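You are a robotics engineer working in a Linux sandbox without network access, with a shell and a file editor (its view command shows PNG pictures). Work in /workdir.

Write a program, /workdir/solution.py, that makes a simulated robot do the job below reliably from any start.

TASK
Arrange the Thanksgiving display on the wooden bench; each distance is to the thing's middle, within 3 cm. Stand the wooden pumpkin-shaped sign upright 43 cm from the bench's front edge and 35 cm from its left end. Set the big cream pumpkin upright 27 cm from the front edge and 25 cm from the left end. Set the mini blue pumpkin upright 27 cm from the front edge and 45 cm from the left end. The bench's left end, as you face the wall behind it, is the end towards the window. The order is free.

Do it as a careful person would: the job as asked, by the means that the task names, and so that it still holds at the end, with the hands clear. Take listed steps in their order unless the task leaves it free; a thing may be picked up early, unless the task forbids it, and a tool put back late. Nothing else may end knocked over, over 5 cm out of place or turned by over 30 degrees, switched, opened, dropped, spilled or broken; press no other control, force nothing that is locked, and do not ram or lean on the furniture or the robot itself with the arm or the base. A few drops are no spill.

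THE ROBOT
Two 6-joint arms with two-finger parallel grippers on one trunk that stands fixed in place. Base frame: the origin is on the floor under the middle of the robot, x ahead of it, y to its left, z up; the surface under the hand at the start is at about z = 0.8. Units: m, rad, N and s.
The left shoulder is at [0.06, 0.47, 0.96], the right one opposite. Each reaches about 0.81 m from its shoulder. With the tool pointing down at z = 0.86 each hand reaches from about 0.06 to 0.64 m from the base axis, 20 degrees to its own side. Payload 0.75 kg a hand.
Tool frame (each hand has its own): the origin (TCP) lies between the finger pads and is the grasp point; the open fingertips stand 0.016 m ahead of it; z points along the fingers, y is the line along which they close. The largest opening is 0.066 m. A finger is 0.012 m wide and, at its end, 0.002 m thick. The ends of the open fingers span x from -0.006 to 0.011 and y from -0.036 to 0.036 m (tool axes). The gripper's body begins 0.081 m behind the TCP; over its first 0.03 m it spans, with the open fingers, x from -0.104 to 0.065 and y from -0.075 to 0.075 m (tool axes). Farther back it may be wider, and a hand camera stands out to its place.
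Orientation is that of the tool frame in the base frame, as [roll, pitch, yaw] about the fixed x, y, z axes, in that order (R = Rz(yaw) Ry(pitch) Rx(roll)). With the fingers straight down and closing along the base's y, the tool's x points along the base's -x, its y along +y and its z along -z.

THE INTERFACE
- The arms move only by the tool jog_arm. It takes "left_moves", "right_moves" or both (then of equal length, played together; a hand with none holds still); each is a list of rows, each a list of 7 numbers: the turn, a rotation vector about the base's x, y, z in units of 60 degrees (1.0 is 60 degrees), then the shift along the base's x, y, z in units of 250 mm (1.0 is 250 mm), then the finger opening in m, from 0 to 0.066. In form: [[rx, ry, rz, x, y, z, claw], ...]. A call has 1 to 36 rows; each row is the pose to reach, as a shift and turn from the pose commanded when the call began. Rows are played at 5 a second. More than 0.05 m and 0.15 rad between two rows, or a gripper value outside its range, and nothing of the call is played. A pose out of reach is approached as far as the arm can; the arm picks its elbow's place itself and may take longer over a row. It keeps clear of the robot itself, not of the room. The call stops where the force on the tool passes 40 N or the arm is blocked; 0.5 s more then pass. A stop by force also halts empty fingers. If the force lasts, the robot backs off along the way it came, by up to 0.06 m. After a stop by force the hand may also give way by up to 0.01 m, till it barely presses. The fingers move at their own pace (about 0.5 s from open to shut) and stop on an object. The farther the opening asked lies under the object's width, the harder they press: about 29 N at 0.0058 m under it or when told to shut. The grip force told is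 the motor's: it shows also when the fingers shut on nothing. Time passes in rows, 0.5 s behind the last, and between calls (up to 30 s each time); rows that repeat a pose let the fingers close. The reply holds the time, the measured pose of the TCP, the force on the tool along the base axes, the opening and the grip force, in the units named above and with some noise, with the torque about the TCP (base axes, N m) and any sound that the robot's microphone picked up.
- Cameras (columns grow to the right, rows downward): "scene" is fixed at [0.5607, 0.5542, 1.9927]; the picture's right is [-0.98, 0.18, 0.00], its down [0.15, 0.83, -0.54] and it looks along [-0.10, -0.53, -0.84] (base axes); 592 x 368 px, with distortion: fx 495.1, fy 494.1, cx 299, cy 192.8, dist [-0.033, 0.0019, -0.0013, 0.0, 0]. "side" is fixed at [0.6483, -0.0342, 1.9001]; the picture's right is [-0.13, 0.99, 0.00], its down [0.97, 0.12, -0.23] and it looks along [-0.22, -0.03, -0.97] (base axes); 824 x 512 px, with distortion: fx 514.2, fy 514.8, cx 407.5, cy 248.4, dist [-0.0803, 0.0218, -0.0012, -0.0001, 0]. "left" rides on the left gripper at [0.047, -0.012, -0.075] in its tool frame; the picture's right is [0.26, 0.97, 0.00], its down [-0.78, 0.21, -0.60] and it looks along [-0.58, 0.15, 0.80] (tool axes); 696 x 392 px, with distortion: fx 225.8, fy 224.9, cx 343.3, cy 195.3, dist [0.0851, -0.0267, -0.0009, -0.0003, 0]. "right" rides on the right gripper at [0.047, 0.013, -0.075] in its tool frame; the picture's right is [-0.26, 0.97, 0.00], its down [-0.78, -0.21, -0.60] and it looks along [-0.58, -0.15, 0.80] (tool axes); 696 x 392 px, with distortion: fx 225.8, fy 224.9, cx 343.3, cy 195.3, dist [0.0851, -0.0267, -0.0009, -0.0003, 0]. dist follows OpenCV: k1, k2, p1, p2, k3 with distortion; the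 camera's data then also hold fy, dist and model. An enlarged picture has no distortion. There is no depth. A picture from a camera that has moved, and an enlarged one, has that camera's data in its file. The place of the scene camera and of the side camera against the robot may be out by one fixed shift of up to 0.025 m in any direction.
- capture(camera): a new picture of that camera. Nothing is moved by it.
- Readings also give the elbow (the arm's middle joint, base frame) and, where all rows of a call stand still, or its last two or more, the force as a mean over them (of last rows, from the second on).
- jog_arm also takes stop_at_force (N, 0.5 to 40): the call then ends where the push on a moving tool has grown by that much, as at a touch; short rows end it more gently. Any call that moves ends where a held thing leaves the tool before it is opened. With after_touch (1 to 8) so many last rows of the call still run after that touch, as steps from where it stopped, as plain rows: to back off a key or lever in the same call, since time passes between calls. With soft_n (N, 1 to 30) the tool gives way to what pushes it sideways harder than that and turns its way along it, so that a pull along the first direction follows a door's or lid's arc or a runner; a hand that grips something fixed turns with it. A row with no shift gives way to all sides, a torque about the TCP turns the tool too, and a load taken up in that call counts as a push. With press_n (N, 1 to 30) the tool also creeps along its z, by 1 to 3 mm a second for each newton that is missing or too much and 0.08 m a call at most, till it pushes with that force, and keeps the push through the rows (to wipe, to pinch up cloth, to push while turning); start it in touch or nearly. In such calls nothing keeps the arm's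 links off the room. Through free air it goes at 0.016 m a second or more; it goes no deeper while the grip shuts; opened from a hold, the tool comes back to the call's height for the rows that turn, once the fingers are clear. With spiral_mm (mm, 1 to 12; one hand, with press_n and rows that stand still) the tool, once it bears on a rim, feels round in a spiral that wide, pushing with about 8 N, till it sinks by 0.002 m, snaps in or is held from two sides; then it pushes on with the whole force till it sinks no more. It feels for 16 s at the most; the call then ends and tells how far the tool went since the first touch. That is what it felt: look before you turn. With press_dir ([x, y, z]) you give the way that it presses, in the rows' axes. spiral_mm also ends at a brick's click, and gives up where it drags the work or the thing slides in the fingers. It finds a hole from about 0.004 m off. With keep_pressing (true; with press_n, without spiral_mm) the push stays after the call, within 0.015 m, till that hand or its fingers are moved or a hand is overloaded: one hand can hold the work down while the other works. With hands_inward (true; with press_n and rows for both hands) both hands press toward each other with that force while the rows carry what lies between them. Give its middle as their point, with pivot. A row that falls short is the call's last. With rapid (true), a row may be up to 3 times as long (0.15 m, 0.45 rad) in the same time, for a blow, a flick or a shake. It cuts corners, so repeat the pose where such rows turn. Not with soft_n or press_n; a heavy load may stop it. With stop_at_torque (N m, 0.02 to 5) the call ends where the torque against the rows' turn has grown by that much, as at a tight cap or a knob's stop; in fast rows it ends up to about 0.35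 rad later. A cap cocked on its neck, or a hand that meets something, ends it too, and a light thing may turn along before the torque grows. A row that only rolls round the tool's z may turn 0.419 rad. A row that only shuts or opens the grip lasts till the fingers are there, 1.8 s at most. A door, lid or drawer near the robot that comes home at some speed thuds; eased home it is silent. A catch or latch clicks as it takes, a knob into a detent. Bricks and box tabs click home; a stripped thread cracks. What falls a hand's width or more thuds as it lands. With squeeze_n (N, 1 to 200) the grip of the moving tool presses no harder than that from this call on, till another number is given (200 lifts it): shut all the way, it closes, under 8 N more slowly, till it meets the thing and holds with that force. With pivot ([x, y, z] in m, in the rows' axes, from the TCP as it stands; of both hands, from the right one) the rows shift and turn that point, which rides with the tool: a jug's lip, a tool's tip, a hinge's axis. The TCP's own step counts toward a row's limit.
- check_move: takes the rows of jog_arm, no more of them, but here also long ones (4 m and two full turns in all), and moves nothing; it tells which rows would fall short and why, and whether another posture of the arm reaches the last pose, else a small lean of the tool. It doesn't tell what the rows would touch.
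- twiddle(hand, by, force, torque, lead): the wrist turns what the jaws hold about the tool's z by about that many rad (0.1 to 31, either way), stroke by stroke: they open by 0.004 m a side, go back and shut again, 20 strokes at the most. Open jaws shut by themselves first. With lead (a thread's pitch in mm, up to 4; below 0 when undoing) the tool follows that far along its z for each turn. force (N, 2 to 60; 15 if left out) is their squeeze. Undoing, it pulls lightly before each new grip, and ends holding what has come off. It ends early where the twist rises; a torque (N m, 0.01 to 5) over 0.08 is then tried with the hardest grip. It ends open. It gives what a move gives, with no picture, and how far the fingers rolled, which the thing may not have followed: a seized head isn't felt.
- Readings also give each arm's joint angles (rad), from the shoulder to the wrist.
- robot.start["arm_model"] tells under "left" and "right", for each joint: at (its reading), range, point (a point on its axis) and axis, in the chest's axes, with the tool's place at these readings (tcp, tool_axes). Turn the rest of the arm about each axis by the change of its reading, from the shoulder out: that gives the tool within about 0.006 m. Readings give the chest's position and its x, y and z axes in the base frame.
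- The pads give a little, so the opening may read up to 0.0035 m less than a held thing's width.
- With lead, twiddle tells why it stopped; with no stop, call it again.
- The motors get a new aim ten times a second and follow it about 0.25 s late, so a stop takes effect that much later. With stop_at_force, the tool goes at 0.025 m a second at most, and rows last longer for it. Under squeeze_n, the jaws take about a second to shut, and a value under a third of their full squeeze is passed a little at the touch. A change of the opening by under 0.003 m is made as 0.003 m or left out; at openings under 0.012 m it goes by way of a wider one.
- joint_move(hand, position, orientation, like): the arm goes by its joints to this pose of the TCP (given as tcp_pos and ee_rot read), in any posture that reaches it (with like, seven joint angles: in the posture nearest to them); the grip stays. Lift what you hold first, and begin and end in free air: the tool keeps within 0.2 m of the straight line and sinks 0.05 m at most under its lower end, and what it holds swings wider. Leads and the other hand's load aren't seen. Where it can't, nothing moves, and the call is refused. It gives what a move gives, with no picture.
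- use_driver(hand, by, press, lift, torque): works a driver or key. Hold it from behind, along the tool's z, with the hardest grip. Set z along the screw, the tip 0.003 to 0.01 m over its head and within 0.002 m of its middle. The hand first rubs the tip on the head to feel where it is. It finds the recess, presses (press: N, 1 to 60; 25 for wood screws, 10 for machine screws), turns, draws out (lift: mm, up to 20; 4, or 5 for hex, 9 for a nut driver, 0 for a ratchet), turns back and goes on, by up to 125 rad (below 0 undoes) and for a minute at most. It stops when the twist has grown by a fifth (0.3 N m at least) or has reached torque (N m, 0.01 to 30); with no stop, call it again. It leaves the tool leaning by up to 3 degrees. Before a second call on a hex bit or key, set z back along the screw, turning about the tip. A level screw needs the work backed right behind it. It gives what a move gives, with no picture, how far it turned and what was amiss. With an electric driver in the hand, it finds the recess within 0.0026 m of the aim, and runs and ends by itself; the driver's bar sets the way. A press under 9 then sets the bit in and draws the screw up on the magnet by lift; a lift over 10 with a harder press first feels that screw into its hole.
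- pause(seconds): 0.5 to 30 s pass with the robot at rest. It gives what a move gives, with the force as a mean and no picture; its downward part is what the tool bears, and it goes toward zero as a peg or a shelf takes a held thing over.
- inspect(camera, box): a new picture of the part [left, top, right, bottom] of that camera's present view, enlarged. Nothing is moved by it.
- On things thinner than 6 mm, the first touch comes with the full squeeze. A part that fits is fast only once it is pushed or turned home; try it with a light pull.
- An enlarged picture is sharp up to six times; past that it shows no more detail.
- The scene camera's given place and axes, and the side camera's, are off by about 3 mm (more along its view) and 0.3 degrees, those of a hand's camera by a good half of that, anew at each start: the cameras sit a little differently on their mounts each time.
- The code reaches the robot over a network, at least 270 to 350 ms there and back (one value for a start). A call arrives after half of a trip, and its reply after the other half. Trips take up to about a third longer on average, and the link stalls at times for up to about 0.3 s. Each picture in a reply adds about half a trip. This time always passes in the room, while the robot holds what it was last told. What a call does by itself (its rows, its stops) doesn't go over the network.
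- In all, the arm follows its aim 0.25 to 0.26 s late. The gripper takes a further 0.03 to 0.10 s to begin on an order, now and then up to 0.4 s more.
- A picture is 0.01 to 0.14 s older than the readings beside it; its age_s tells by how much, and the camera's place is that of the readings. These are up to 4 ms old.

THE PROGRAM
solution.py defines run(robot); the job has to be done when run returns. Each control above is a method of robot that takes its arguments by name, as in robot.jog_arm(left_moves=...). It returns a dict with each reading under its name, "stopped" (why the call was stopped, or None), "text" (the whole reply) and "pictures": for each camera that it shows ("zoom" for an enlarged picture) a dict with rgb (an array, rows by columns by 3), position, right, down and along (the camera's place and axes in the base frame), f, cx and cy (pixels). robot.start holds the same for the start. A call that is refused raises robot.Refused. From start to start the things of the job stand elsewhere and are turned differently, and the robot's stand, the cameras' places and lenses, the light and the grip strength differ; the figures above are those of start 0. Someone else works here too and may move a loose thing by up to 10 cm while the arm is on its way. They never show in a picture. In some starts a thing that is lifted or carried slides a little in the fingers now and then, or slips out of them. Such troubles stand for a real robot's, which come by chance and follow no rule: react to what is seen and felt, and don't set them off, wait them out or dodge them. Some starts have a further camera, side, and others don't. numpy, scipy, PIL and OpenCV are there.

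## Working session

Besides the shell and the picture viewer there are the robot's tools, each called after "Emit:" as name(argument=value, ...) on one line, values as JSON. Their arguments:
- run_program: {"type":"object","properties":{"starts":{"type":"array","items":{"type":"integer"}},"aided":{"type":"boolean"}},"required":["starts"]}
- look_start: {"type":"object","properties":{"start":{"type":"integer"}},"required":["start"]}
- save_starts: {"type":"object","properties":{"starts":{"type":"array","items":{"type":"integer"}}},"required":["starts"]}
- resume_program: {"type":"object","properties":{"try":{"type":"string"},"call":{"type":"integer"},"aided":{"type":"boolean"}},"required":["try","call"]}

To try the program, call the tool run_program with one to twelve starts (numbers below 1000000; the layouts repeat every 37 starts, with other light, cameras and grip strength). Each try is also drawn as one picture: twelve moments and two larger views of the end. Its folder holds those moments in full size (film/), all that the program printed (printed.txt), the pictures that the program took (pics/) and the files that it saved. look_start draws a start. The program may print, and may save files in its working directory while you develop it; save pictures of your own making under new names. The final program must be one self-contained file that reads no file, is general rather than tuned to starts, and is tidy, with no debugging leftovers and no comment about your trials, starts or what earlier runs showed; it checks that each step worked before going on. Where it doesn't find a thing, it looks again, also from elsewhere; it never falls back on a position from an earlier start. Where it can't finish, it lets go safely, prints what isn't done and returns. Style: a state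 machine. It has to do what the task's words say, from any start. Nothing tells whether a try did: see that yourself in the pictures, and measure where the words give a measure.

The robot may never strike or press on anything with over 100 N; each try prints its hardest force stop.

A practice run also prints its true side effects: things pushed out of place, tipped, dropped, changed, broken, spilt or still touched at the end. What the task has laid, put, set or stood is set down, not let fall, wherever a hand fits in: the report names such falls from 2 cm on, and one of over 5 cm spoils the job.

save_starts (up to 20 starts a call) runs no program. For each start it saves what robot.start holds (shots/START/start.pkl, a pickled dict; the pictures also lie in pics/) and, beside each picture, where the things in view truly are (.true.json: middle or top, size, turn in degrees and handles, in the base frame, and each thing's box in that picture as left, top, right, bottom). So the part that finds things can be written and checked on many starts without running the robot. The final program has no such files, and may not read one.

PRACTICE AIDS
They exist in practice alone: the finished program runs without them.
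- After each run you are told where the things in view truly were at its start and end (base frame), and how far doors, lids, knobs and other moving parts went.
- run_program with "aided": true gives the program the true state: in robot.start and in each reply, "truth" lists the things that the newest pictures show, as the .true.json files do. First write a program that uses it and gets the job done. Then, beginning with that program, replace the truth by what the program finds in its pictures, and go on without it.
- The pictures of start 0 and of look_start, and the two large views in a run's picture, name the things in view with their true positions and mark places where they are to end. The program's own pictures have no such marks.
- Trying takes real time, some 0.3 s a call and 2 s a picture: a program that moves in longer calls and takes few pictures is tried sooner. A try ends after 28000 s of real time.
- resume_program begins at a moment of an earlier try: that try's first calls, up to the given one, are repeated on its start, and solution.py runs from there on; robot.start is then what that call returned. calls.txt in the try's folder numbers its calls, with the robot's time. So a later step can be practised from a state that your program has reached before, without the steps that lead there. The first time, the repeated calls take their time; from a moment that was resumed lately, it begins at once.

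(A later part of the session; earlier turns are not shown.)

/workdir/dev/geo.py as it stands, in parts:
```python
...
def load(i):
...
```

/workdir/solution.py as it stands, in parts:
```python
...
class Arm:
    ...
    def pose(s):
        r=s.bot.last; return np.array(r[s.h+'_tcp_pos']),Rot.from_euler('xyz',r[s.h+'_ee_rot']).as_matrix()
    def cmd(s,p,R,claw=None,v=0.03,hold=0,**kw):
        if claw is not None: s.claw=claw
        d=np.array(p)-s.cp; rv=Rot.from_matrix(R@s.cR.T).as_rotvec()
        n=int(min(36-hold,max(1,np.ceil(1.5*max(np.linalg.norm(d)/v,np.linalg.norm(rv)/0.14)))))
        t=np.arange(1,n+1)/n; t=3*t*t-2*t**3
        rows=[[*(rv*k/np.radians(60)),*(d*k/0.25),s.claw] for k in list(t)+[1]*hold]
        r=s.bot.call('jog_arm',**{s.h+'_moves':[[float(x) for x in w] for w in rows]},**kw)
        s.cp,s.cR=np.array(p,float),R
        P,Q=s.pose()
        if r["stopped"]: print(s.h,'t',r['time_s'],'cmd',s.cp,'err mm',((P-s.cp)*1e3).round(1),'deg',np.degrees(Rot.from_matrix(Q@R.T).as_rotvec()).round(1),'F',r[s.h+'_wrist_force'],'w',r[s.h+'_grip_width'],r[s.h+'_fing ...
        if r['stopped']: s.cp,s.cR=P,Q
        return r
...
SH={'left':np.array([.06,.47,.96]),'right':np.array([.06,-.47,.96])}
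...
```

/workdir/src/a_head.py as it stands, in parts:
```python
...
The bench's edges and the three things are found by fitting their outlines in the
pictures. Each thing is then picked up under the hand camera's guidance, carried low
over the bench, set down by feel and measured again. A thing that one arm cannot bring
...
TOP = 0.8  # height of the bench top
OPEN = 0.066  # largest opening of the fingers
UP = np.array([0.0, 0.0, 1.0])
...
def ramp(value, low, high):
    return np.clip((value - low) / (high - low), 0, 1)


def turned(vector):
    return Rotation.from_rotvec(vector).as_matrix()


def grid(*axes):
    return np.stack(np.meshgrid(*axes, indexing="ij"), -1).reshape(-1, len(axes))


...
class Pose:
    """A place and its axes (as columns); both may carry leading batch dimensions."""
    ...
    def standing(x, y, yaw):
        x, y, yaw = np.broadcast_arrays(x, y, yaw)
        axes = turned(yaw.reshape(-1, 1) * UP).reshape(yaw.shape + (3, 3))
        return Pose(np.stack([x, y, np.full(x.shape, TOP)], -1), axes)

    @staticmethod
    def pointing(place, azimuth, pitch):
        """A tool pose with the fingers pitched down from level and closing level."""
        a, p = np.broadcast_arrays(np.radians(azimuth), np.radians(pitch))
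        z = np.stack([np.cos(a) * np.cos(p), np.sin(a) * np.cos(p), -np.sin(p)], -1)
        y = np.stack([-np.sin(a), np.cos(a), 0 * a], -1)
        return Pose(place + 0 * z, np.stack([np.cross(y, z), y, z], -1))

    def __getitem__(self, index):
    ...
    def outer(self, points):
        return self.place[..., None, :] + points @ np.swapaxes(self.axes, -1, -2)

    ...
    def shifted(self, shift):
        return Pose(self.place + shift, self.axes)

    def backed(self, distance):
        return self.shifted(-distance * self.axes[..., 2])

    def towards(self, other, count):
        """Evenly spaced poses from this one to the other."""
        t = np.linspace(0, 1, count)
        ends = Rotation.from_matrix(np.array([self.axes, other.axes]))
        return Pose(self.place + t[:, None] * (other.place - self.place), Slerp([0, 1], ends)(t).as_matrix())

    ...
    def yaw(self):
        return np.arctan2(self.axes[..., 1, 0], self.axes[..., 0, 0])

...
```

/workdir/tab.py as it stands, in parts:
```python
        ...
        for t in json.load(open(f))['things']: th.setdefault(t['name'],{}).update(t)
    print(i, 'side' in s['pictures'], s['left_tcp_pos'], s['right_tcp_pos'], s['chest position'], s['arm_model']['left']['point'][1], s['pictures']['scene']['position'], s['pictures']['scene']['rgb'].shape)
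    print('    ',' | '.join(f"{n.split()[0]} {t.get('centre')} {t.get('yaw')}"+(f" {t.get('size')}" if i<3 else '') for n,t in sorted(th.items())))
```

View /workdir/start0/pics/000_scene.png

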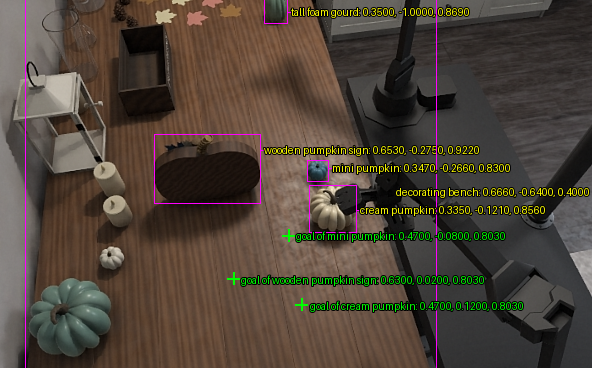

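View /workdir/pics/m_scene_0.png

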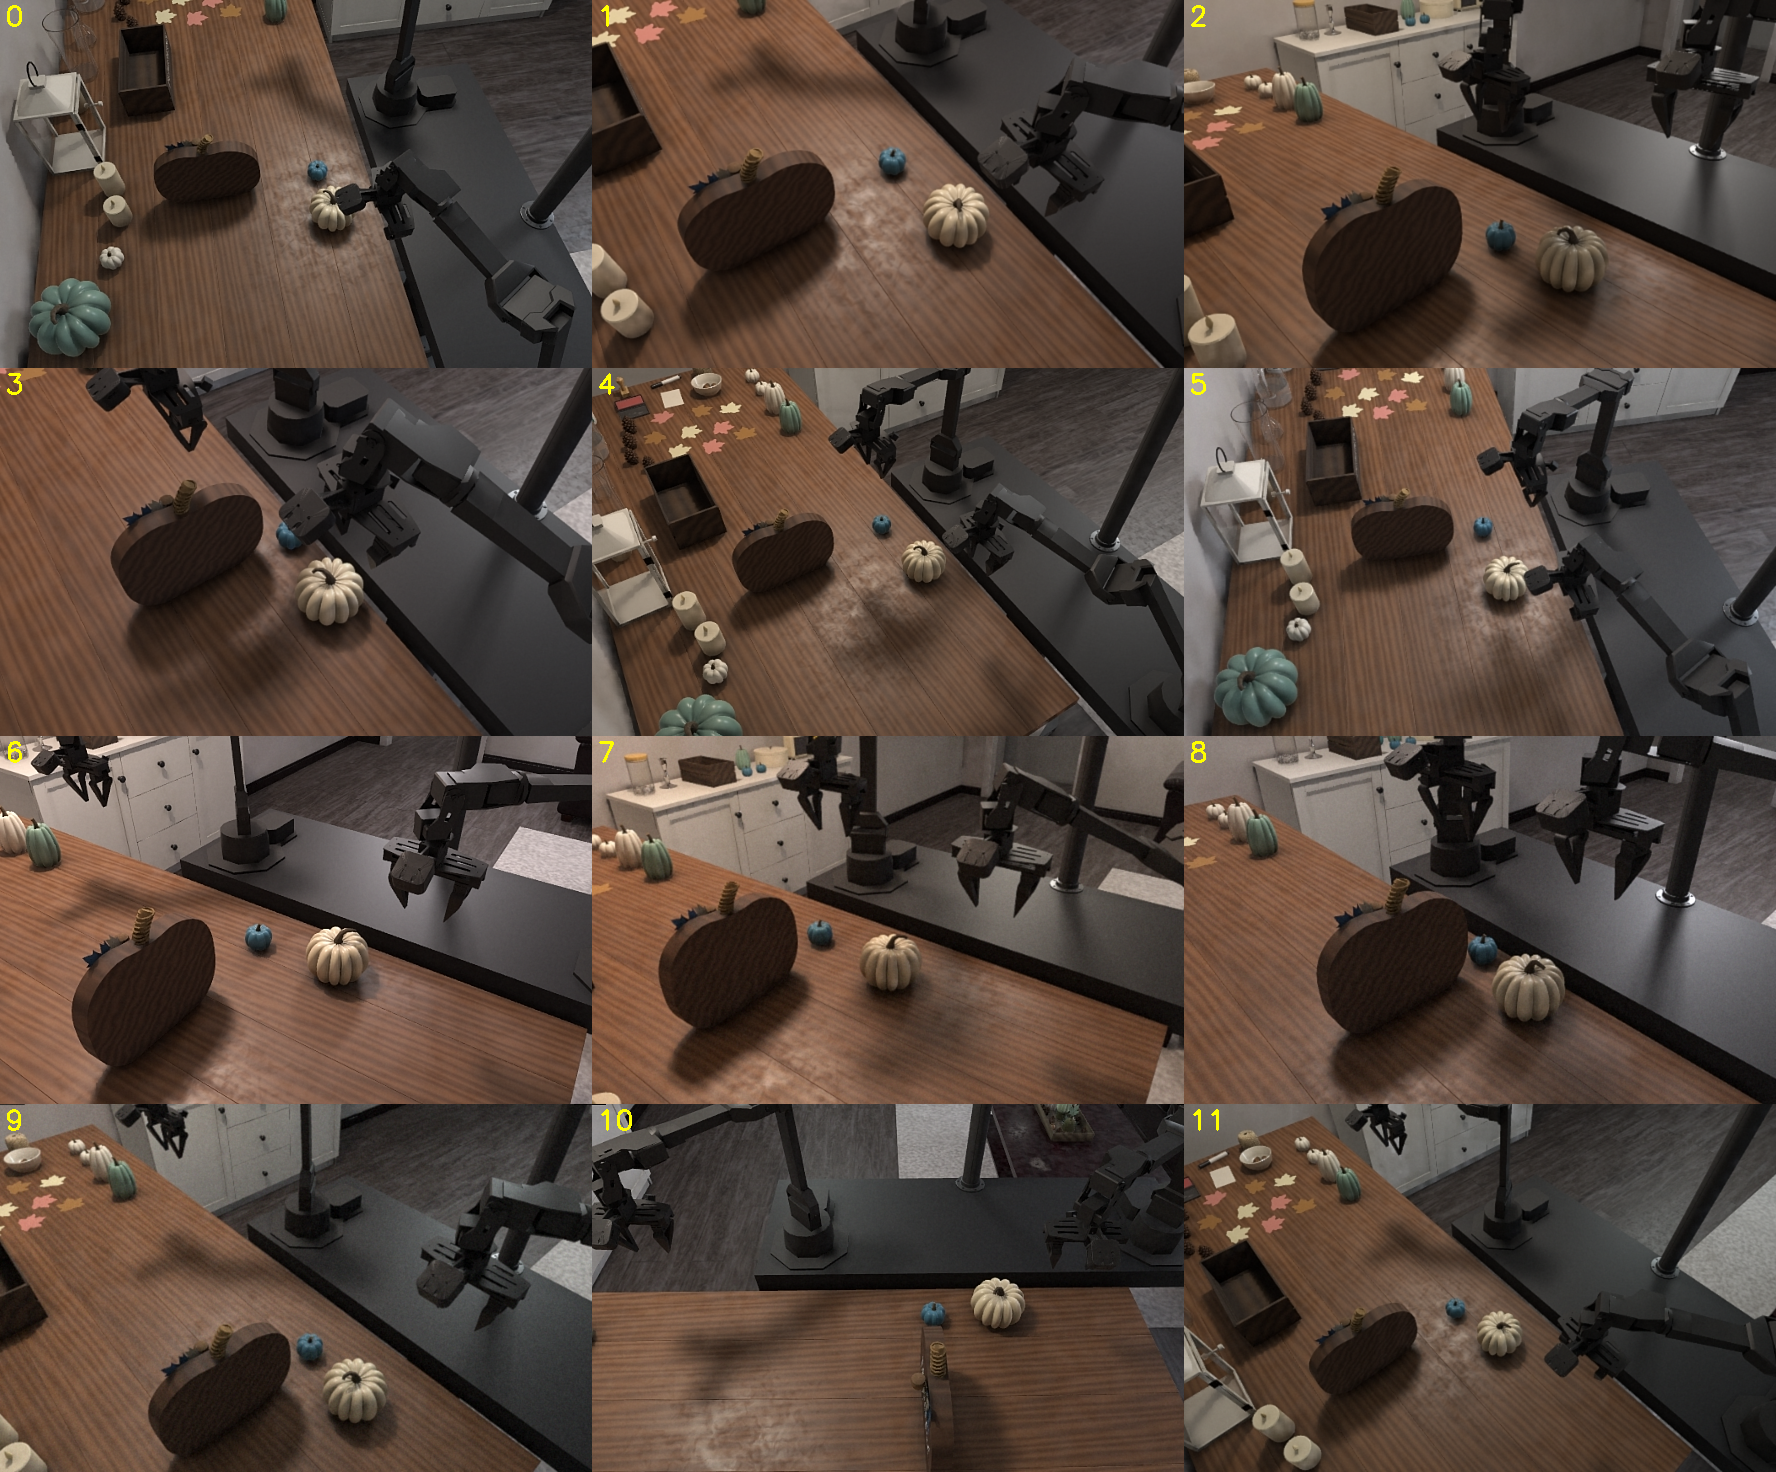

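View /workdir/pics/m_left_0.png

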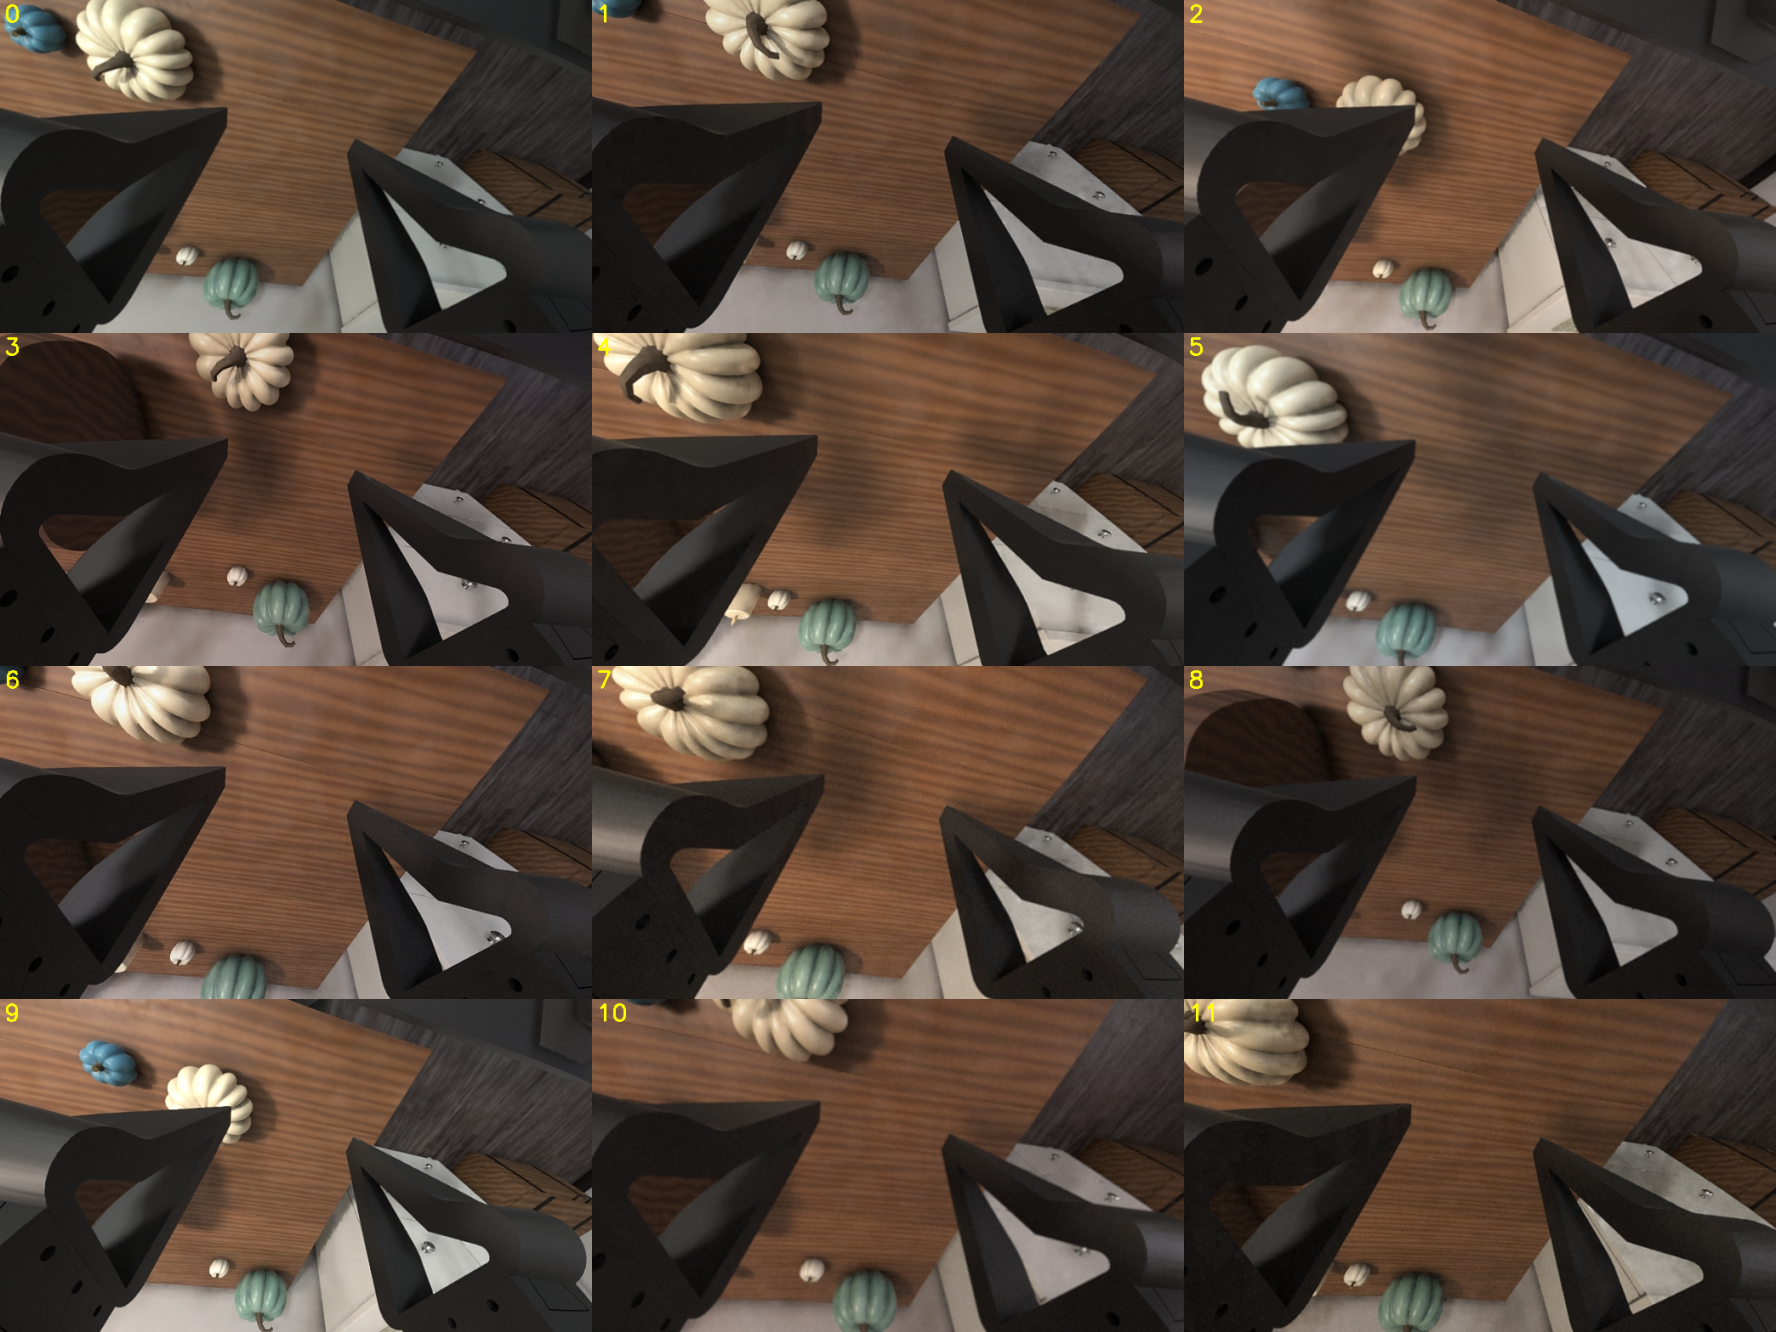

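View /workdir/pics/m_side_0.png

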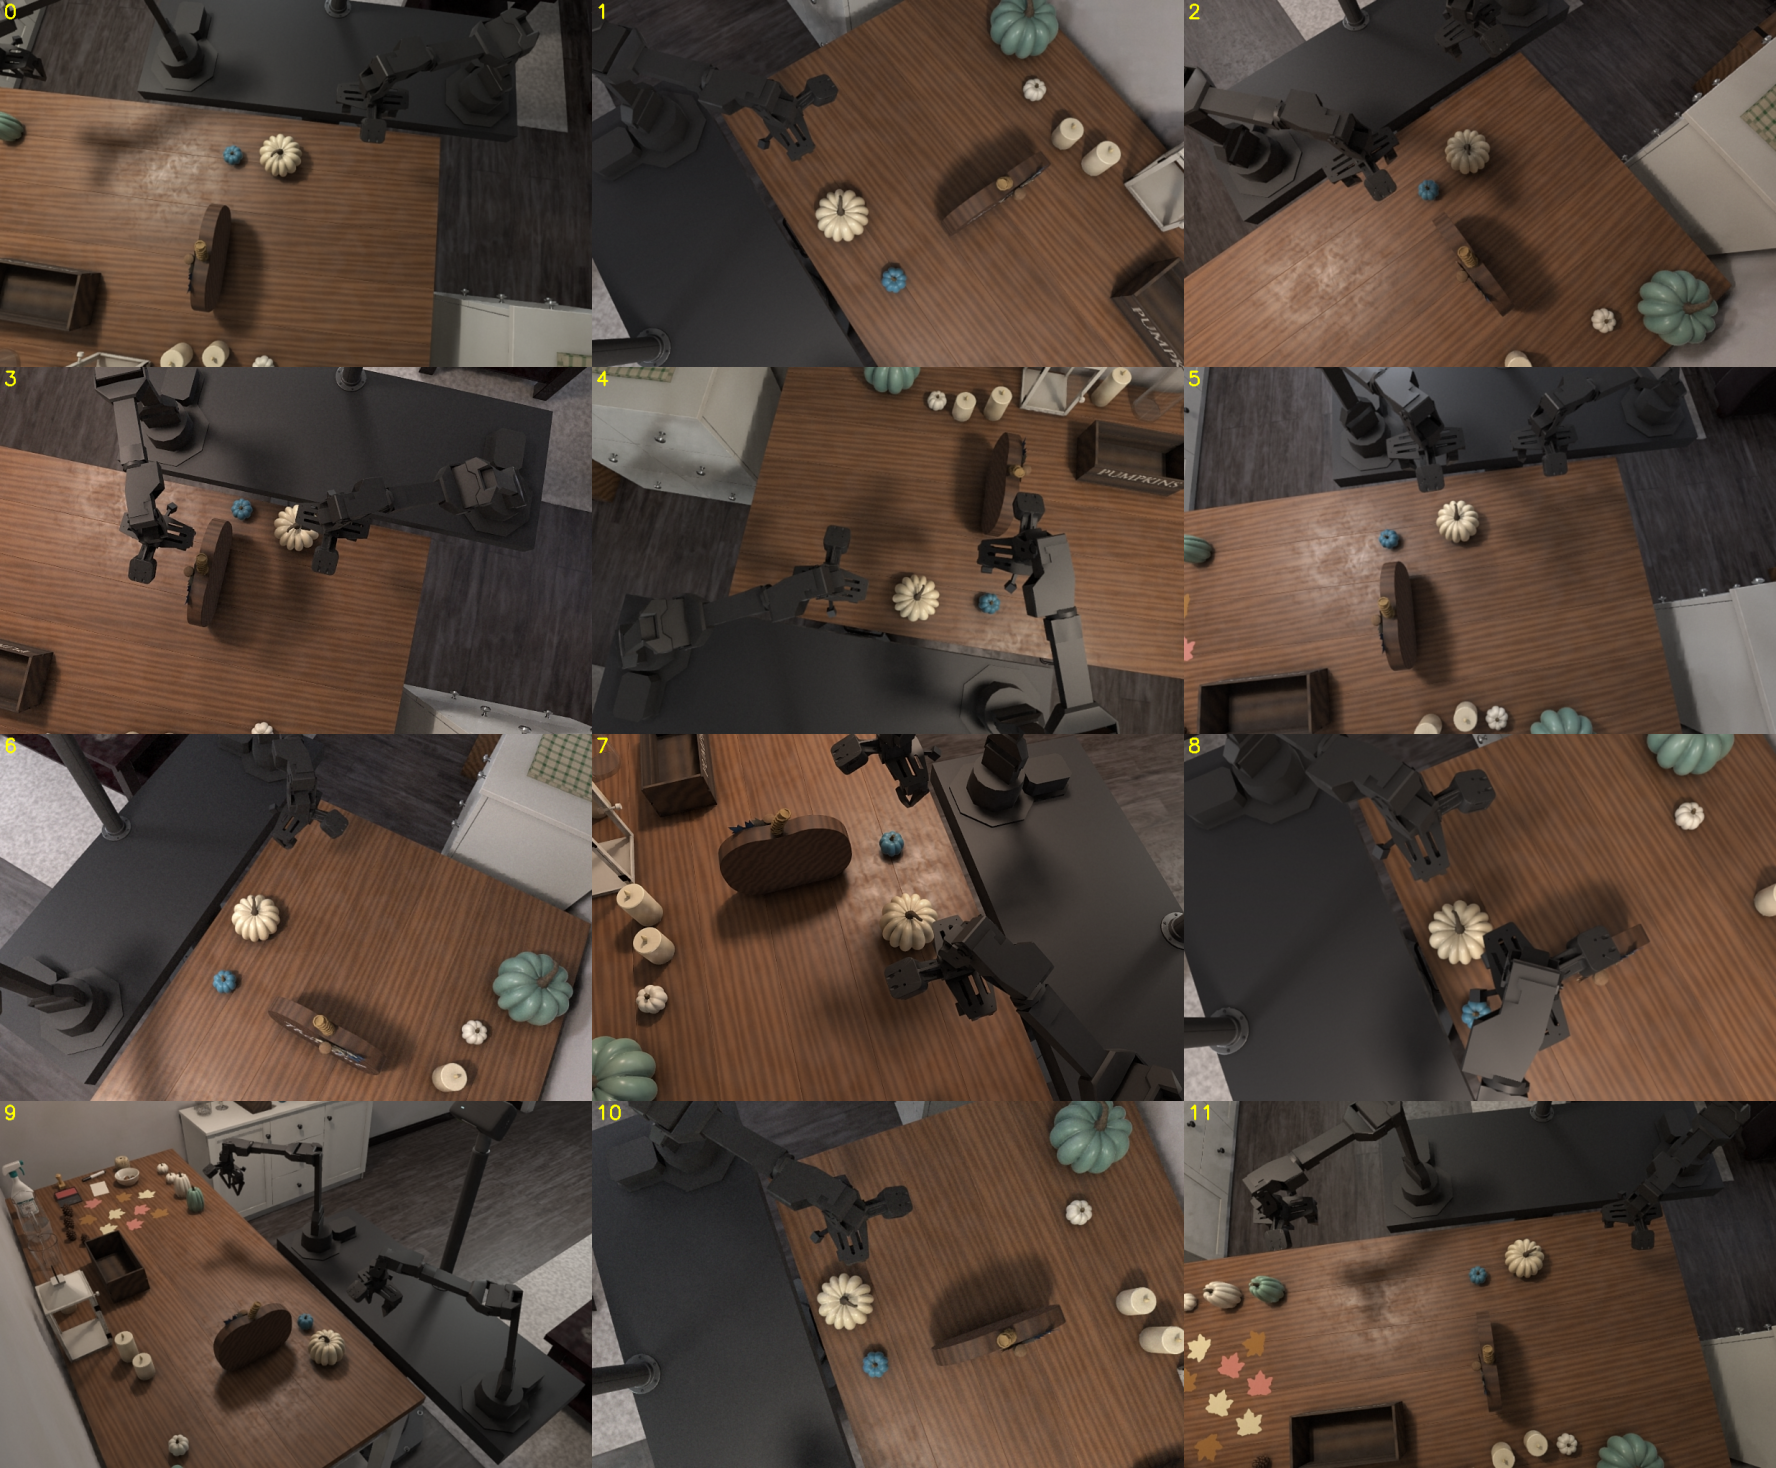

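```bash
cd /workdir && cat > src/c_arm.py <<'EOF'


# -------------------------------------------------------------------------------- arms

class Link:
    """The robot together with its latest readings."""

    def __init__(self, robot):
        self.robot = robot
        self.reading = robot.start

    def jog(self, side, rows):
        """Plays the rows; true if nothing stopped them."""
        self.reading = self.robot.jog_arm(**{side + "_moves": rows.tolist()})
        return not self.reading["stopped"]

    def picture(self, camera):
        return self.robot.capture(camera=camera)["pictures"][camera]

    def enlargement(self, camera, box):
        return self.robot.inspect(camera=camera, box=box)["pictures"]["zoom"]


def hand_balls(opening):
    """Balls (x, y, z, radius) that fill the fingers and the gripper, in the tool's axes."""
    finger = [(0.002, 0.002, 0.011, 0.006), (0.002, 0.005, -0.002, 0.009), (0.001, 0.01, -0.02, 0.014),
              (0.002, 0.017, -0.045, 0.021), (0.002, 0.02, -0.07, 0.024)]
    fingers = [(x, side * (opening / 2 + y), z, r) for x, y, z, r in finger for side in (-1, 1)]
    body = [(0.0, y, -0.105, 0.03) for y in (-0.05, 0.0, 0.05)]
    body += [(-0.04, 0.0, -0.11, 0.03), (-0.078, 0.0, -0.108, 0.036), (0.05, 0.0, -0.085, 0.02),
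             (0.0, 0.0, -0.15, 0.045), (0.0, 0.0, -0.2, 0.045)]
    return np.array(fingers + body)


class Arm:
    """One arm. Its joints sag and stick, so every aim leads the wanted joint angles.

    Angles here are geometric: azimuth, upper arm dip, elbow bend, then roll, pitch, roll.
    """
    UPPER, FORE, HAND = 0.306, 0.3, 0.2
    FRICTION = np.array([0.0034, 0.02, 0.009, 0.005, 0.005, 0.005])  # lag of each joint, rad
    SAG = 0.07  # rad at the shoulder for each metre of reach
    TO_WRIST = np.array([[0.0, 0.0, -1.0], [0.0, 1.0, 0.0], [1.0, 0.0, 0.0]])

    def __init__(self, link, side):
        self.link, self.side = link, side
        self.outward = 1 if side == "left" else -1
        self.shoulder = np.array(link.reading["chest position"]) + [0.06, 0.47 * self.outward, 0.0]
        self.rest = Pose.pointing(np.array([0.3, 0.56 * self.outward, 1.1]), 0, 90)
        self.claw = OPEN

    @property
    def tool(self):
        reading = self.link.reading
        return Pose(np.array(reading[self.side + "_tcp_pos"]),
                    Rotation.from_euler("xyz", reading[self.side + "_ee_rot"]).as_matrix())

    @property
    def opening(self):
        return self.link.reading[self.side + "_grip_width"]

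    def wrist(self, tool):
        return tool.backed(self.HAND).place - self.shoulder

    def joints(self, tool):
        wrist = self.wrist(tool)
        span = np.linalg.norm(wrist, axis=-1)
        upper, fore = self.UPPER, self.FORE
        azimuth = np.arctan2(wrist[..., 1], wrist[..., 0])
        dip = -np.arcsin(wrist[..., 2] / span)
        dip -= np.arccos(np.clip((upper ** 2 + span ** 2 - fore ** 2) / (2 * upper * span), -1, 1))
        bend = np.arccos(np.clip((span ** 2 - upper ** 2 - fore ** 2) / (2 * upper * fore), -1, 1))
        m = np.swapaxes(aimed(azimuth, dip + bend), -1, -2) @ tool.axes @ self.TO_WRIST
        return np.stack([azimuth, dip, bend, np.arctan2(m[..., 1, 0], -m[..., 2, 0]),
                         np.arccos(np.clip(m[..., 0, 0], -1, 1)), np.arctan2(m[..., 0, 1], m[..., 0, 2])], -1)

    def elbow(self, joints):
        return self.shoulder + self.UPPER * aimed(joints[..., 0], joints[..., 1])[..., 0]

    def tool_at(self, joints):
        fore = aimed(joints[..., 0], joints[..., 1] + joints[..., 2])
        hand = fore @ Rotation.from_euler("XYX", joints[..., 3:]).as_matrix()
        return Pose(self.elbow(joints) + self.FORE * fore[..., 0] + self.HAND * hand[..., 0], hand @ self.TO_WRIST.T)

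    def strain(self, tool):
        """How awkward the poses are; infinite if out of reach or near a joint's limit."""
        q = self.joints(tool)
        span = np.linalg.norm(self.wrist(tool), axis=-1)
        roll = np.maximum(np.abs(q[..., 3]) + 1.0, np.abs(q[..., 5]))
        fine = (span > 0.22) & (span < 0.585) & (q[..., 1] < -0.18) & (roll < 2.9)
        fine &= (q[..., 4] > 0.2) & (q[..., 4] < 2.12)
        cost = 6 * ramp(span, 0.47, 0.585) ** 4 + 2 * ramp(-q[..., 4], -0.5, -0.2) ** 2 + 0.1 * q[..., 3] ** 2
        return np.where(fine, cost + ramp(roll, 2.2, 2.9) + ramp(q[..., 4], 1.9, 2.12), np.inf)

    def balls(self, tool, opening=OPEN):
        """Centres and radii of balls that fill the hand and the forearm."""
        hand = hand_balls(opening)
        elbow = self.elbow(self.joints(tool))[..., None, :]
        wrist = tool.backed(self.HAND).place[..., None, :]
        forearm = wrist + np.linspace(0.2, 1, 5)[:, None] * (elbow - wrist)
        return np.concatenate([tool.outer(hand[:, :3]), forearm], -2), np.r_[hand[:, 3], [0.04] * 5]

    def rows(self, aims, origin):
        turn = Rotation.from_matrix(aims.axes @ origin.axes.T).as_rotvec() / np.radians(60)
        return np.c_[turn, (aims.place - origin.place) / 0.25, np.full(len(turn), self.claw)]

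    def follow(self, path, speed):
        """Moves smoothly along dense poses that begin at the present one; true if it got through."""
        q = np.unwrap(self.joints(path), axis=0)
        turns = Rotation.from_matrix(path.axes[1:] @ np.swapaxes(path.axes[:-1], 1, 2)).magnitude()
        length = max(np.linalg.norm(np.diff(path.place, axis=0), axis=1).sum(), 0.3 * turns.sum())
        count = max(2, int(np.ceil(1.5 * length / (0.2 * speed))))
        heading = np.clip(np.gradient(q, axis=0) * len(q) / 0.003, -1, 1)
        q[:, 1] -= self.SAG * np.linalg.norm((path.place - self.shoulder)[:, :2], axis=1)
        t = np.r_[np.linspace(0, 1, count + 1), 1, 1]
        index = np.round((3 * t ** 2 - 2 * t ** 3) * (len(q) - 1)).astype(int)
        aims = self.tool_at(np.vstack([q[index] + self.FRICTION * heading[index], q[-1]]))
        origin = self.tool_at(q[0])
        for part in np.array_split(np.arange(len(index) + 1), len(index) // 36 + 1):
            if not self.link.jog(self.side, self.rows(aims[part], origin)):
                return False
            origin = aims[part[-1]]
        return True

    def line(self, goal, speed=0.08):
        return self.follow(self.tool.towards(goal, 200), speed)

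    def settle(self, goal, speed=0.08, within=0.002):
        """Goes straight to the goal and takes out what the joints fall short."""
        for _ in range(3):
            if not self.line(goal, speed):
                return False
            if np.linalg.norm(self.tool.place - goal.place) < within:
                break
        return True

    def swing(self, goal):
        """Goes to the goal with all joints turning evenly."""
        return self.follow(self.tool_at(np.linspace(self.joints(self.tool), self.joints(goal), 200)), 0.16)

    def ease(self, shift):
        """Shifts the aim alone, which changes how hard the hand bears on what it touches."""
        return self.link.jog(self.side, np.array([[0, 0, 0, *(shift * k / 0.25), self.claw] for k in (0.5, 1)]))

    def grip(self, claw, seconds=0.8):
        rows = np.zeros((round(5 * seconds) + 3, 7))
        rows[:, 6] = np.r_[np.linspace(self.opening, claw, len(rows) - 2)[1:], claw, claw, claw].clip(0, OPEN)
        self.claw = claw
        return self.link.jog(self.side, rows)
EOF
python3 - <<'EOF'
import re
p='/workdir/src/a_head.py'; s=open(p).read()
s=s.replace('''def grid(*axes):''','''def aimed(azimuth, dip):
    """Axes whose x points to the azimuth and dips below level, and whose y stays level."""
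    a, d = np.broadcast_arrays(azimuth, dip)
    x = np.stack([np.cos(a) * np.cos(d), np.sin(a) * np.cos(d), -np.sin(d)], -1)
    y = np.stack([-np.sin(a), np.cos(a), 0 * a], -1)
    return np.stack([x, y, np.cross(x, y)], -1)


def grid(*axes):''')
s=s.replace('''        x, y, yaw = np.broadcast_arrays(x, y, yaw)
        axes = turned(yaw.reshape(-1, 1) * UP).reshape(yaw.shape + (3, 3))
        return Pose(np.stack([x, y, np.full(x.shape, TOP)], -1), axes)
''','''        x, y, yaw = np.broadcast_arrays(x, y, yaw)
        return Pose(np.stack([x, y, np.full(x.shape, TOP)], -1), aimed(yaw, 0.0))
''')
s=s.replace('''        a, p = np.broadcast_arrays(np.radians(azimuth), np.radians(pitch))
        z = np.stack([np.cos(a) * np.cos(p), np.sin(a) * np.cos(p), -np.sin(p)], -1)
        y = np.stack([-np.sin(a), np.cos(a), 0 * a], -1)
        return Pose(place + 0 * z, np.stack([np.cross(y, z), y, z], -1))
''','''        axes = aimed(np.radians(azimuth), np.radians(pitch + 90))
        return Pose(place + 0 * axes[..., 0], axes)
''')
open(p,'w').write(s)
EOF
cat > dev/e4.py <<'EOF'

import pickle
np.set_printoptions(precision=1,suppress=True,linewidth=200)
def run(robot):
    link=Link(robot); arms=[Arm(link,'left'),Arm(link,'right')]; rng=np.random.default_rng(1)
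    def rep(arm,g,tag,q0):
        t=arm.tool; q=arm.joints(t); qg=arm.joints(g)
        print(arm.side,tag,'t',link.reading['time_s'],'err',(t.place-g.place)*1e3,'deg %.1f'%np.degrees(Rotation.from_matrix(t.axes@g.axes.T).magnitude()),'dq',(qg-q0)*1e3,'eq',(q-qg)*1e3,'F %.0f'%np.linalg.norm(link.reading[arm.side+'_wrist_force']),link.reading['stopped'])
    for arm in arms:
        q0=arm.joints(arm.tool); arm.swing(arm.rest); rep(arm,arm.rest,'rest',q0)
    for arm in arms:
        sg=-arm.outward
        for D,az,dz,a,p in ((.45,20,.30,10,80),(.55,40,.25,35,30)):
            az,a=az*sg,a*sg
            r=np.sqrt(D*D-dz*dz); W=arm.shoulder+[r*np.cos(np.radians(az)),r*np.sin(np.radians(az)),dz]
            G=Pose.pointing(W,a,p).backed(-.2)
            q0=arm.joints(arm.tool); arm.swing(G); rep(arm,G,'swing',q0)
            for i in range(8):
                g=G.shifted(rng.uniform(-1,1,3)*(.018 if i%2 else .005)*(i>0))
                q0=arm.joints(arm.tool); arm.line(g,.05); rep(arm,g,'line',q0)
        arm.swing(arm.rest)
EOF
cat src/a_head.py src/b_shapes.py src/c_arm.py dev/e4.py > solution.py
python3 - <<'EOF'
import sys; sys.path.insert(0,'/workdir'); sys.path.insert(0,'/workdir/dev')
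import solution as S, numpy as np, kin, mot, pickle
class R: start=pickle.load(open('/workdir/shots/0/start.pkl','rb'))
l=S.Link(R); a=S.Arm(l,'left')
P=S.Pose.pointing(np.array([.4,.1,1.]),-30,50); print(np.abs(P.axes-mot.tool(-30,50)).max())
print(a.joints(P).round(4), kin.ik(kin.SH['left'],P.place,P.axes).round(4)); Q=a.tool_at(a.joints(P)); print(np.abs(Q.place-P.place).max(),np.abs(Q.axes-P.axes).max())
EOF
```

```text
1.1102230246251565e-16
[-0.9288 -1.2458  1.5738  0.4425  0.6333 -0.6823] [-0.9285 -1.2449  1.5734  0.4424  0.6328 -0.6821]
2.220446049250313e-16 3.3306690738754696e-16
```

Emit:
run_program(starts=[0,14], aided=true)

```text
start 0: the program ran to its end; ended at 119 s after 40 calls; force stops 0; side effects: none; picture: runs/008_start0/film.png
truly, at the start (base frame, m): wooden pumpkin sign middle [0.653, -0.275, 0.922], turned 0.0 degrees; decorating bench middle [0.666, -0.64, 0.4], turned 0.0 degrees; cream pumpkin middle [0.335, -0.121, 0.856], turned -134.0 degrees; mini pumpkin middle [0.347, -0.266, 0.83], turned 69.0 degrees; tall foam gourd middle [0.35, -1.0, 0.869], turned 0.0 degrees
truly, at the end (base frame, m): wooden pumpkin sign middle [0.653, -0.275, 0.922], turned 0.0 degrees; decorating bench middle [0.666, -0.64, 0.4], turned 0.0 degrees; cream pumpkin middle [0.335, -0.121, 0.856], turned -134.0 degrees; mini pumpkin middle [0.347, -0.266, 0.83], turned 69.0 degrees; middle bench drawer middle [0.407, -0.64, 0.669], slid to 0.0 (shut 0.0, open 0.36)
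truly, parts that move: middle bench drawer slides from 0 (shut) to 360 (open) mm: 0 at the start, 0 to 0 on the way, 0 at the end
eg 0.4 dq [ 0.8 -5.4 -3.  -6.3  9.7  3.4] eq [-1.2  0.1  1.5  2.3 -8.3 -5.2] F 15 None
right swing t 68.6 err [ 2.2 -2.  -0.6] deg 0.3 dq [ 713.9  254.6 -123.1  -30.5 -305.5  544.1] eq [-8.8  6.8 -5.8  3.1  2.2 -5.4] F 14 None
right line t 70.6 err [-1.7 -0.3  1.4] deg 0.4 dq [ 8.8 -6.8  5.8 -3.1 -2.2  5.4] eq [ 0.  -9.4  6.5  1.2 -2.9 -3.3] F 3 None
right line t 72.9 err [ 0.2  0.3 -1.3] deg 0.5 dq [-40.9  30.  -66.1   6.1  40.7 -39.2] eq [-1.2  5.4 -2.6  3.3  4.4 -4.7] F 2 None
right line t 75.2 err [-0.1  0.2  1.5] deg 0.5 dq [ 33.5 -40.4  66.3  -9.1 -32.2  38. ] eq [ 2.7 -4.6  0.9 -3.7 -3.3  5.1] F 1 None
right line t 77.8 err [-0.9 -0.3 -1.8] deg 0.5 dq [ 29.5  74.8 -65.7  -1.9  -1.1  27.8] eq [-0.8  2.4  2.3  1.8  3.6  3. ] F 3 None
right line t 80.2 err [0.7 1.2 1.8] deg 0.6 dq [-34.4 -70.8  67.5   4.3  -6.1 -38.6] eq [ 2.  -2.3 -2.5  0.8 -3.9 -3.3] F 3 None
right line t 82.7 err [ 0.5 -0.6 -2.1] deg 0.4 dq [ 34.5  53.8 -24.8  -7.3 -19.2  41.3] eq [-1.2  5.6 -0.2 -1.6  1.7  2.2] F 8 None
right line t 84.9 err [-0.2 -0.1  1.6] deg 0.5 dq [-16.9 -51.8  16.4   4.9  27.9 -21.6] eq [ -3.8  -2.6  -2.3   6.9   2.2 -10.1] F 5 None
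right line t 87.4 err [ 0.8  0.  -1.5] deg 0.2 dq [-53.5  48.8 -37.8   3.1  -9.8 -48. ] eq [ 0.5  2.6  2.1 -2.1 -4.8  2.9] F 2 None
right swing t 92.5 err [-2.2 -1.7 10.9] deg 0.7 dq [ 399.   512.6 -561.1 -117.8 -819.1   34.7] eq [  2.1 -14.5  -6.6 -10.   11.2   9.5] F 8 None
right line t 94.5 err [ 0.1  0.1 -3.2] deg 0.5 dq [ -2.1  14.5   6.6  10.  -11.2  -9.5] eq [-1.6  3.2  1.3  9.9  1.9 -8.7] F 18 None
right line t 97.1 err [0.1 0.1 1.9] deg 0.5 dq [ 34.4 -37.8   4.5 -53.6  31.9  59.1] eq [ 1.4 -1.9  0.6 -9.1 -4.5 11.7] F 10 None
right line t 99.6 err [ 1.3 -1.9  2. ] deg 0.2 dq [-32.5  58.6 -48.   54.4  -9.7 -64. ] eq [-3.4 -0.3 -6.3  1.4  6.7 -0.7] F 11 None
right line t 102.0 err [-0.6  2.5 -4.6] deg 0.8 dq [ 28.8 -25.1  87.9 -57.3 -57.9  65.9] eq [  1.4   6.5   1.8  11.8  -4.5 -18.1] F 10 None
right line t 104.7 err [ 0.  -0.1 -3.5] deg 0.3 dq [-39.8  -3.7 -51.8  62.6  45.1 -68.3] eq [ 0.9  0.9  8.2 -7.3 -5.4 10.9] F 4 None
right line t 106.9 err [ 0.  -0.1  2.9] deg 0.3 dq [ 19.3 -50.5 104.7 -41.4 -54.3  45.7] eq [ 1.2 -1.1 -6.3 -6.9  5.3  8.6] F 11 None
right line t 109.2 err [-1.2 -0.6  3.4] deg 0.1 dq [-17.8  48.5 -88.7  46.6  39.2 -54.7] eq [ 0.9 -5.9 -0.9 -2.1  5.1  1.9] F 9 None
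right line t 111.5 err [ 1.5 -0.2 -3.7] deg 0.1 dq [ 17.  -69.2 127.1 -41.1 -53.   48.2] eq [ -2.2   3.8   7.4  -1.1 -13.   -1.1] F 6 None

start 14: the program ran to its end; ended at 114 s after 40 calls; force stops 0; side effects: none; picture: runs/008_start14/film.png
truly, at the start (base frame, m): wooden pumpkin sign middle [0.587, -0.065, 0.922], turned 0.0 degrees; decorating bench middle [0.666, -0.59, 0.4], turned 0.0 degrees; cream pumpkin middle [0.359, 0.141, 0.856], turned 107.0 degrees; mini pumpkin middle [0.35, -0.075, 0.83], turned -5.0 degrees; tall foam gourd middle [0.35, -0.95, 0.869], turned 0.0 degrees; fabric maple leaf middle [0.515, -1.013, 0.8], its own corners [[0.556, -0.999, 0.8], [0.478, -0.989, 0.8], [0.469, -1.033, 0.8], [0.554, -1.044, 0.8]], 100% lying open; tall foam gourd middle [0.35, -1.101, 0.869], turned 0.0 degrees
truly, at the end (base frame, m): wooden pumpkin sign middle [0.587, -0.065, 0.922], turned 0.0 degrees; decorating bench middle [0.666, -0.59, 0.4], turned 0.0 degrees; cream pumpkin middle [0.359, 0.141, 0.856], turned 107.0 degrees; mini pumpkin middle [0.35, -0.075, 0.83], turned -5.0 degrees
16.6   4.   15.8] eq [ -0.8  -0.3  14.2  -2.7 -10.   -1.9] F 6 None
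right swing t 63.9 err [ 1.3 -3.2  0.3] deg 0.3 dq [ 704.   256.8 -125.6  -29.3 -305.7  531.1] eq [-10.9   4.   -6.    2.8   7.1 -13.4] F 6 None
right line t 66.0 err [-1.9  0.5  1.5] deg 0.6 dq [10.9 -4.   6.  -2.8 -7.1 13.4] eq [  1.3 -11.3   8.7   3.   -6.6   5.5] F 4 None
right line t 68.2 err [ 0.8 -0.9 -1.6] deg 0.6 dq [-42.2  32.  -68.3   4.3  44.4 -48. ] eq [-4.1  8.2 -5.2  2.   7.3 -7.2] F 4 None
right line t 70.4 err [ 1.2 -0.7  0.4] deg 0.7 dq [ 36.3 -43.2  68.8  -7.7 -35.1  40.6] eq [ -1.3  -4.8   5.5  -2.9 -12.8  -3.7] F 6 None
right line t 72.8 err [ 0.3  1.2 -0.2] deg 0.5 dq [ 33.5  75.1 -70.2  -2.7   8.4  36.6] eq [ 3.4  6.9 -8.1 -1.6  8.2  8.5] F 5 None
right line t 75.2 err [-1.3 -0.3  0.3] deg 0.4 dq [-38.6 -75.3  77.9   7.7 -10.7 -44.2] eq [-1.5 -8.4  8.8  3.5 -6.6 -5.2] F 2 None
right line t 77.7 err [ 1.4  0.1 -1.3] deg 0.4 dq [ 38.1  59.9 -36.1 -10.  -16.5  43.2] eq [-0.3  9.  -7.  -1.7  4.9 -2.9] F 2 None
right line t 80.2 err [-1.1  0.4  2.2] deg 0.6 dq [-17.8 -55.3  23.1   5.   24.6 -16.5] eq [-1.8 -7.5  1.6  7.  -1.   1.7] F 1 None
right line t 82.6 err [ 2.1  1.6 -1. ] deg 0.2 dq [-55.6  53.8 -41.8   2.9  -6.7 -59.8] eq [ 3.1 10.7 -9.5 -1.3  2.6  1.3] F 10 None
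right swing t 87.6 err [-2.4 -2.5  8.4] deg 0.5 dq [ 396.4  504.5 -549.5 -118.5 -826.5   36.3] eq [  0.6 -17.    4.8  -6.6   4.    7. ] F 17 None
right line t 89.6 err [ 0.3 -0.   1. ] deg 0.2 dq [-0.6 17.  -4.8  6.6 -4.  -7. ] eq [ 0.1  1.3 -5.6 -1.9  4.7 -1.1] F 3 None
right line t 92.0 err [-0.7 -0.9 -4.1] deg 0.2 dq [ 32.7 -36.   11.4 -41.8  29.1  51.5] eq [  0.1  -4.2  18.6  -5.  -10.7   7.4] F 8 None
right line t 94.4 err [0.3 0.7 5.3] deg 0.3 dq [-31.2  60.9 -65.9  50.3  -3.6 -59.7] eq [  0.9   1.5 -16.9   0.    9.6  -1.6] F 14 None
right line t 96.8 err [-0.2  0.6 -5.9] deg 0.4 dq [ 24.6 -26.9  98.4 -56.  -60.8  66.8] eq [ 1.9  4.3  8.5 -8.2 -4.7  8.5] F 7 None
right line t 99.3 err [ 0.6 -0.9 -1.9] deg 0.4 dq [-40.2  -1.5 -58.6  82.6  45.3 -94.9] eq [ -4.3   1.5   0.8  17.    1.7 -17.2] F 5 None
right line t 101.5 err [-1.  -0.4  1.3] deg 0.2 dq [ 24.6 -51.  112.  -65.7 -61.4  73.7] eq [ 1.6 -5.3  6.3 -8.3 -4.   8.3] F 11 None
right line t 103.8 err [-0.4 -0.6  4. ] deg 0.2 dq [ -18.2   52.7 -101.3   48.1   48.6  -54.5] eq [ 0.6 -3.  -7.5 -4.3  9.2  3.8] F 12 None
right line t 106.3 err [ 1.8  1.7 -2.9] deg 0.2 dq [ 17.3 -72.1 133.7 -38.9 -57.   46.2] eq [ 0.1  9.3 -4.  -2.1 -7.   5.9] F 12 None
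```

```bash
cd /workdir && cat > dev/lagfit.py <<'EOF'
import re,sys,numpy as np
np.set_printoptions(precision=1,suppress=True,linewidth=200)
rows=[]
for d in sys.argv[1:]:
    prev=None;g=0
    for l in open(f'/workdir/runs/{d}/printed.txt'):
        m=re.match(r'(\w+) (\w+) t .*err \[(.*?)\].*dq \[(.*?)\] eq \[(.*?)\]',l)
        if not m: continue
        err,dq,eq=[np.array(x.split(),float) for x in m.groups()[2:]]
        s=np.clip(dq/3,-1,1)
        if m[2]=='swing': g+=1; print(m[1],'swing',err,eq)
        if m[2]=='line': rows.append((g%2,s-prev,eq,err,dq))
        prev=s
for g in (1,0):
    A=np.array([r[1] for r in rows if r[0]==g]); E=np.array([r[2] for r in rows if r[0]==g]); X=np.array([r[3] for r in rows if r[0]==g]); Q=np.array([r[4] for r in rows if r[0]==g])
    d=(A*E).sum(0)/(A*A).sum(0); print('near' if g else 'far','excess',d,'rms',np.sqrt((E**2).mean(0)),'res',(E-A*d).std(0),'err',np.sqrt((X**2).mean(0)))
EOF
python3 dev/lagfit.py 008_start0 008_start14
```

```text
left swing [ 0.2  2.1 -1.7] [ 6.4  5.2 -1.3 -1.4  6.5 -0.4]
left swing [-0.2  0.2  8.3] [  1.7  -1.6 -22.8 -14.   19.6  18.7]
right swing [ 2.2 -2.  -0.6] [-8.8  6.8 -5.8  3.1  2.2 -5.4]
right swing [-2.2 -1.7 10.9] [  2.1 -14.5  -6.6 -10.   11.2   9.5]
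left swing [ 3.2 -0.5 -0.1] [  4.8  15.5 -18.   -5.8  10.1   4.9]
left swing [0.8 0.7 8.3] [  3.4  -2.  -19.4 -13.   11.5  15. ]
right swing [ 1.3 -3.2  0.3] [-10.9   4.   -6.    2.8   7.1 -13.4]
right swing [-2.4 -2.5  8.4] [  0.6 -17.    4.8  -6.6   4.    7. ]
near excess [0.3 3.2 1.4 1.8 2.1 1.3] rms [2.2 6.6 4.7 3.2 5.  4.5] res [2.1 3.1 4.  1.7 4.1 4.1] err [1.3 1.  1.7]
far excess [ 0.5 -0.8  2.5  1.6  0.1  2. ] rms [1.7 3.5 8.5 7.3 6.5 8.4] res [1.5 3.3 7.1 6.8 6.4 7.7] err [0.8 1.  3.1]
```

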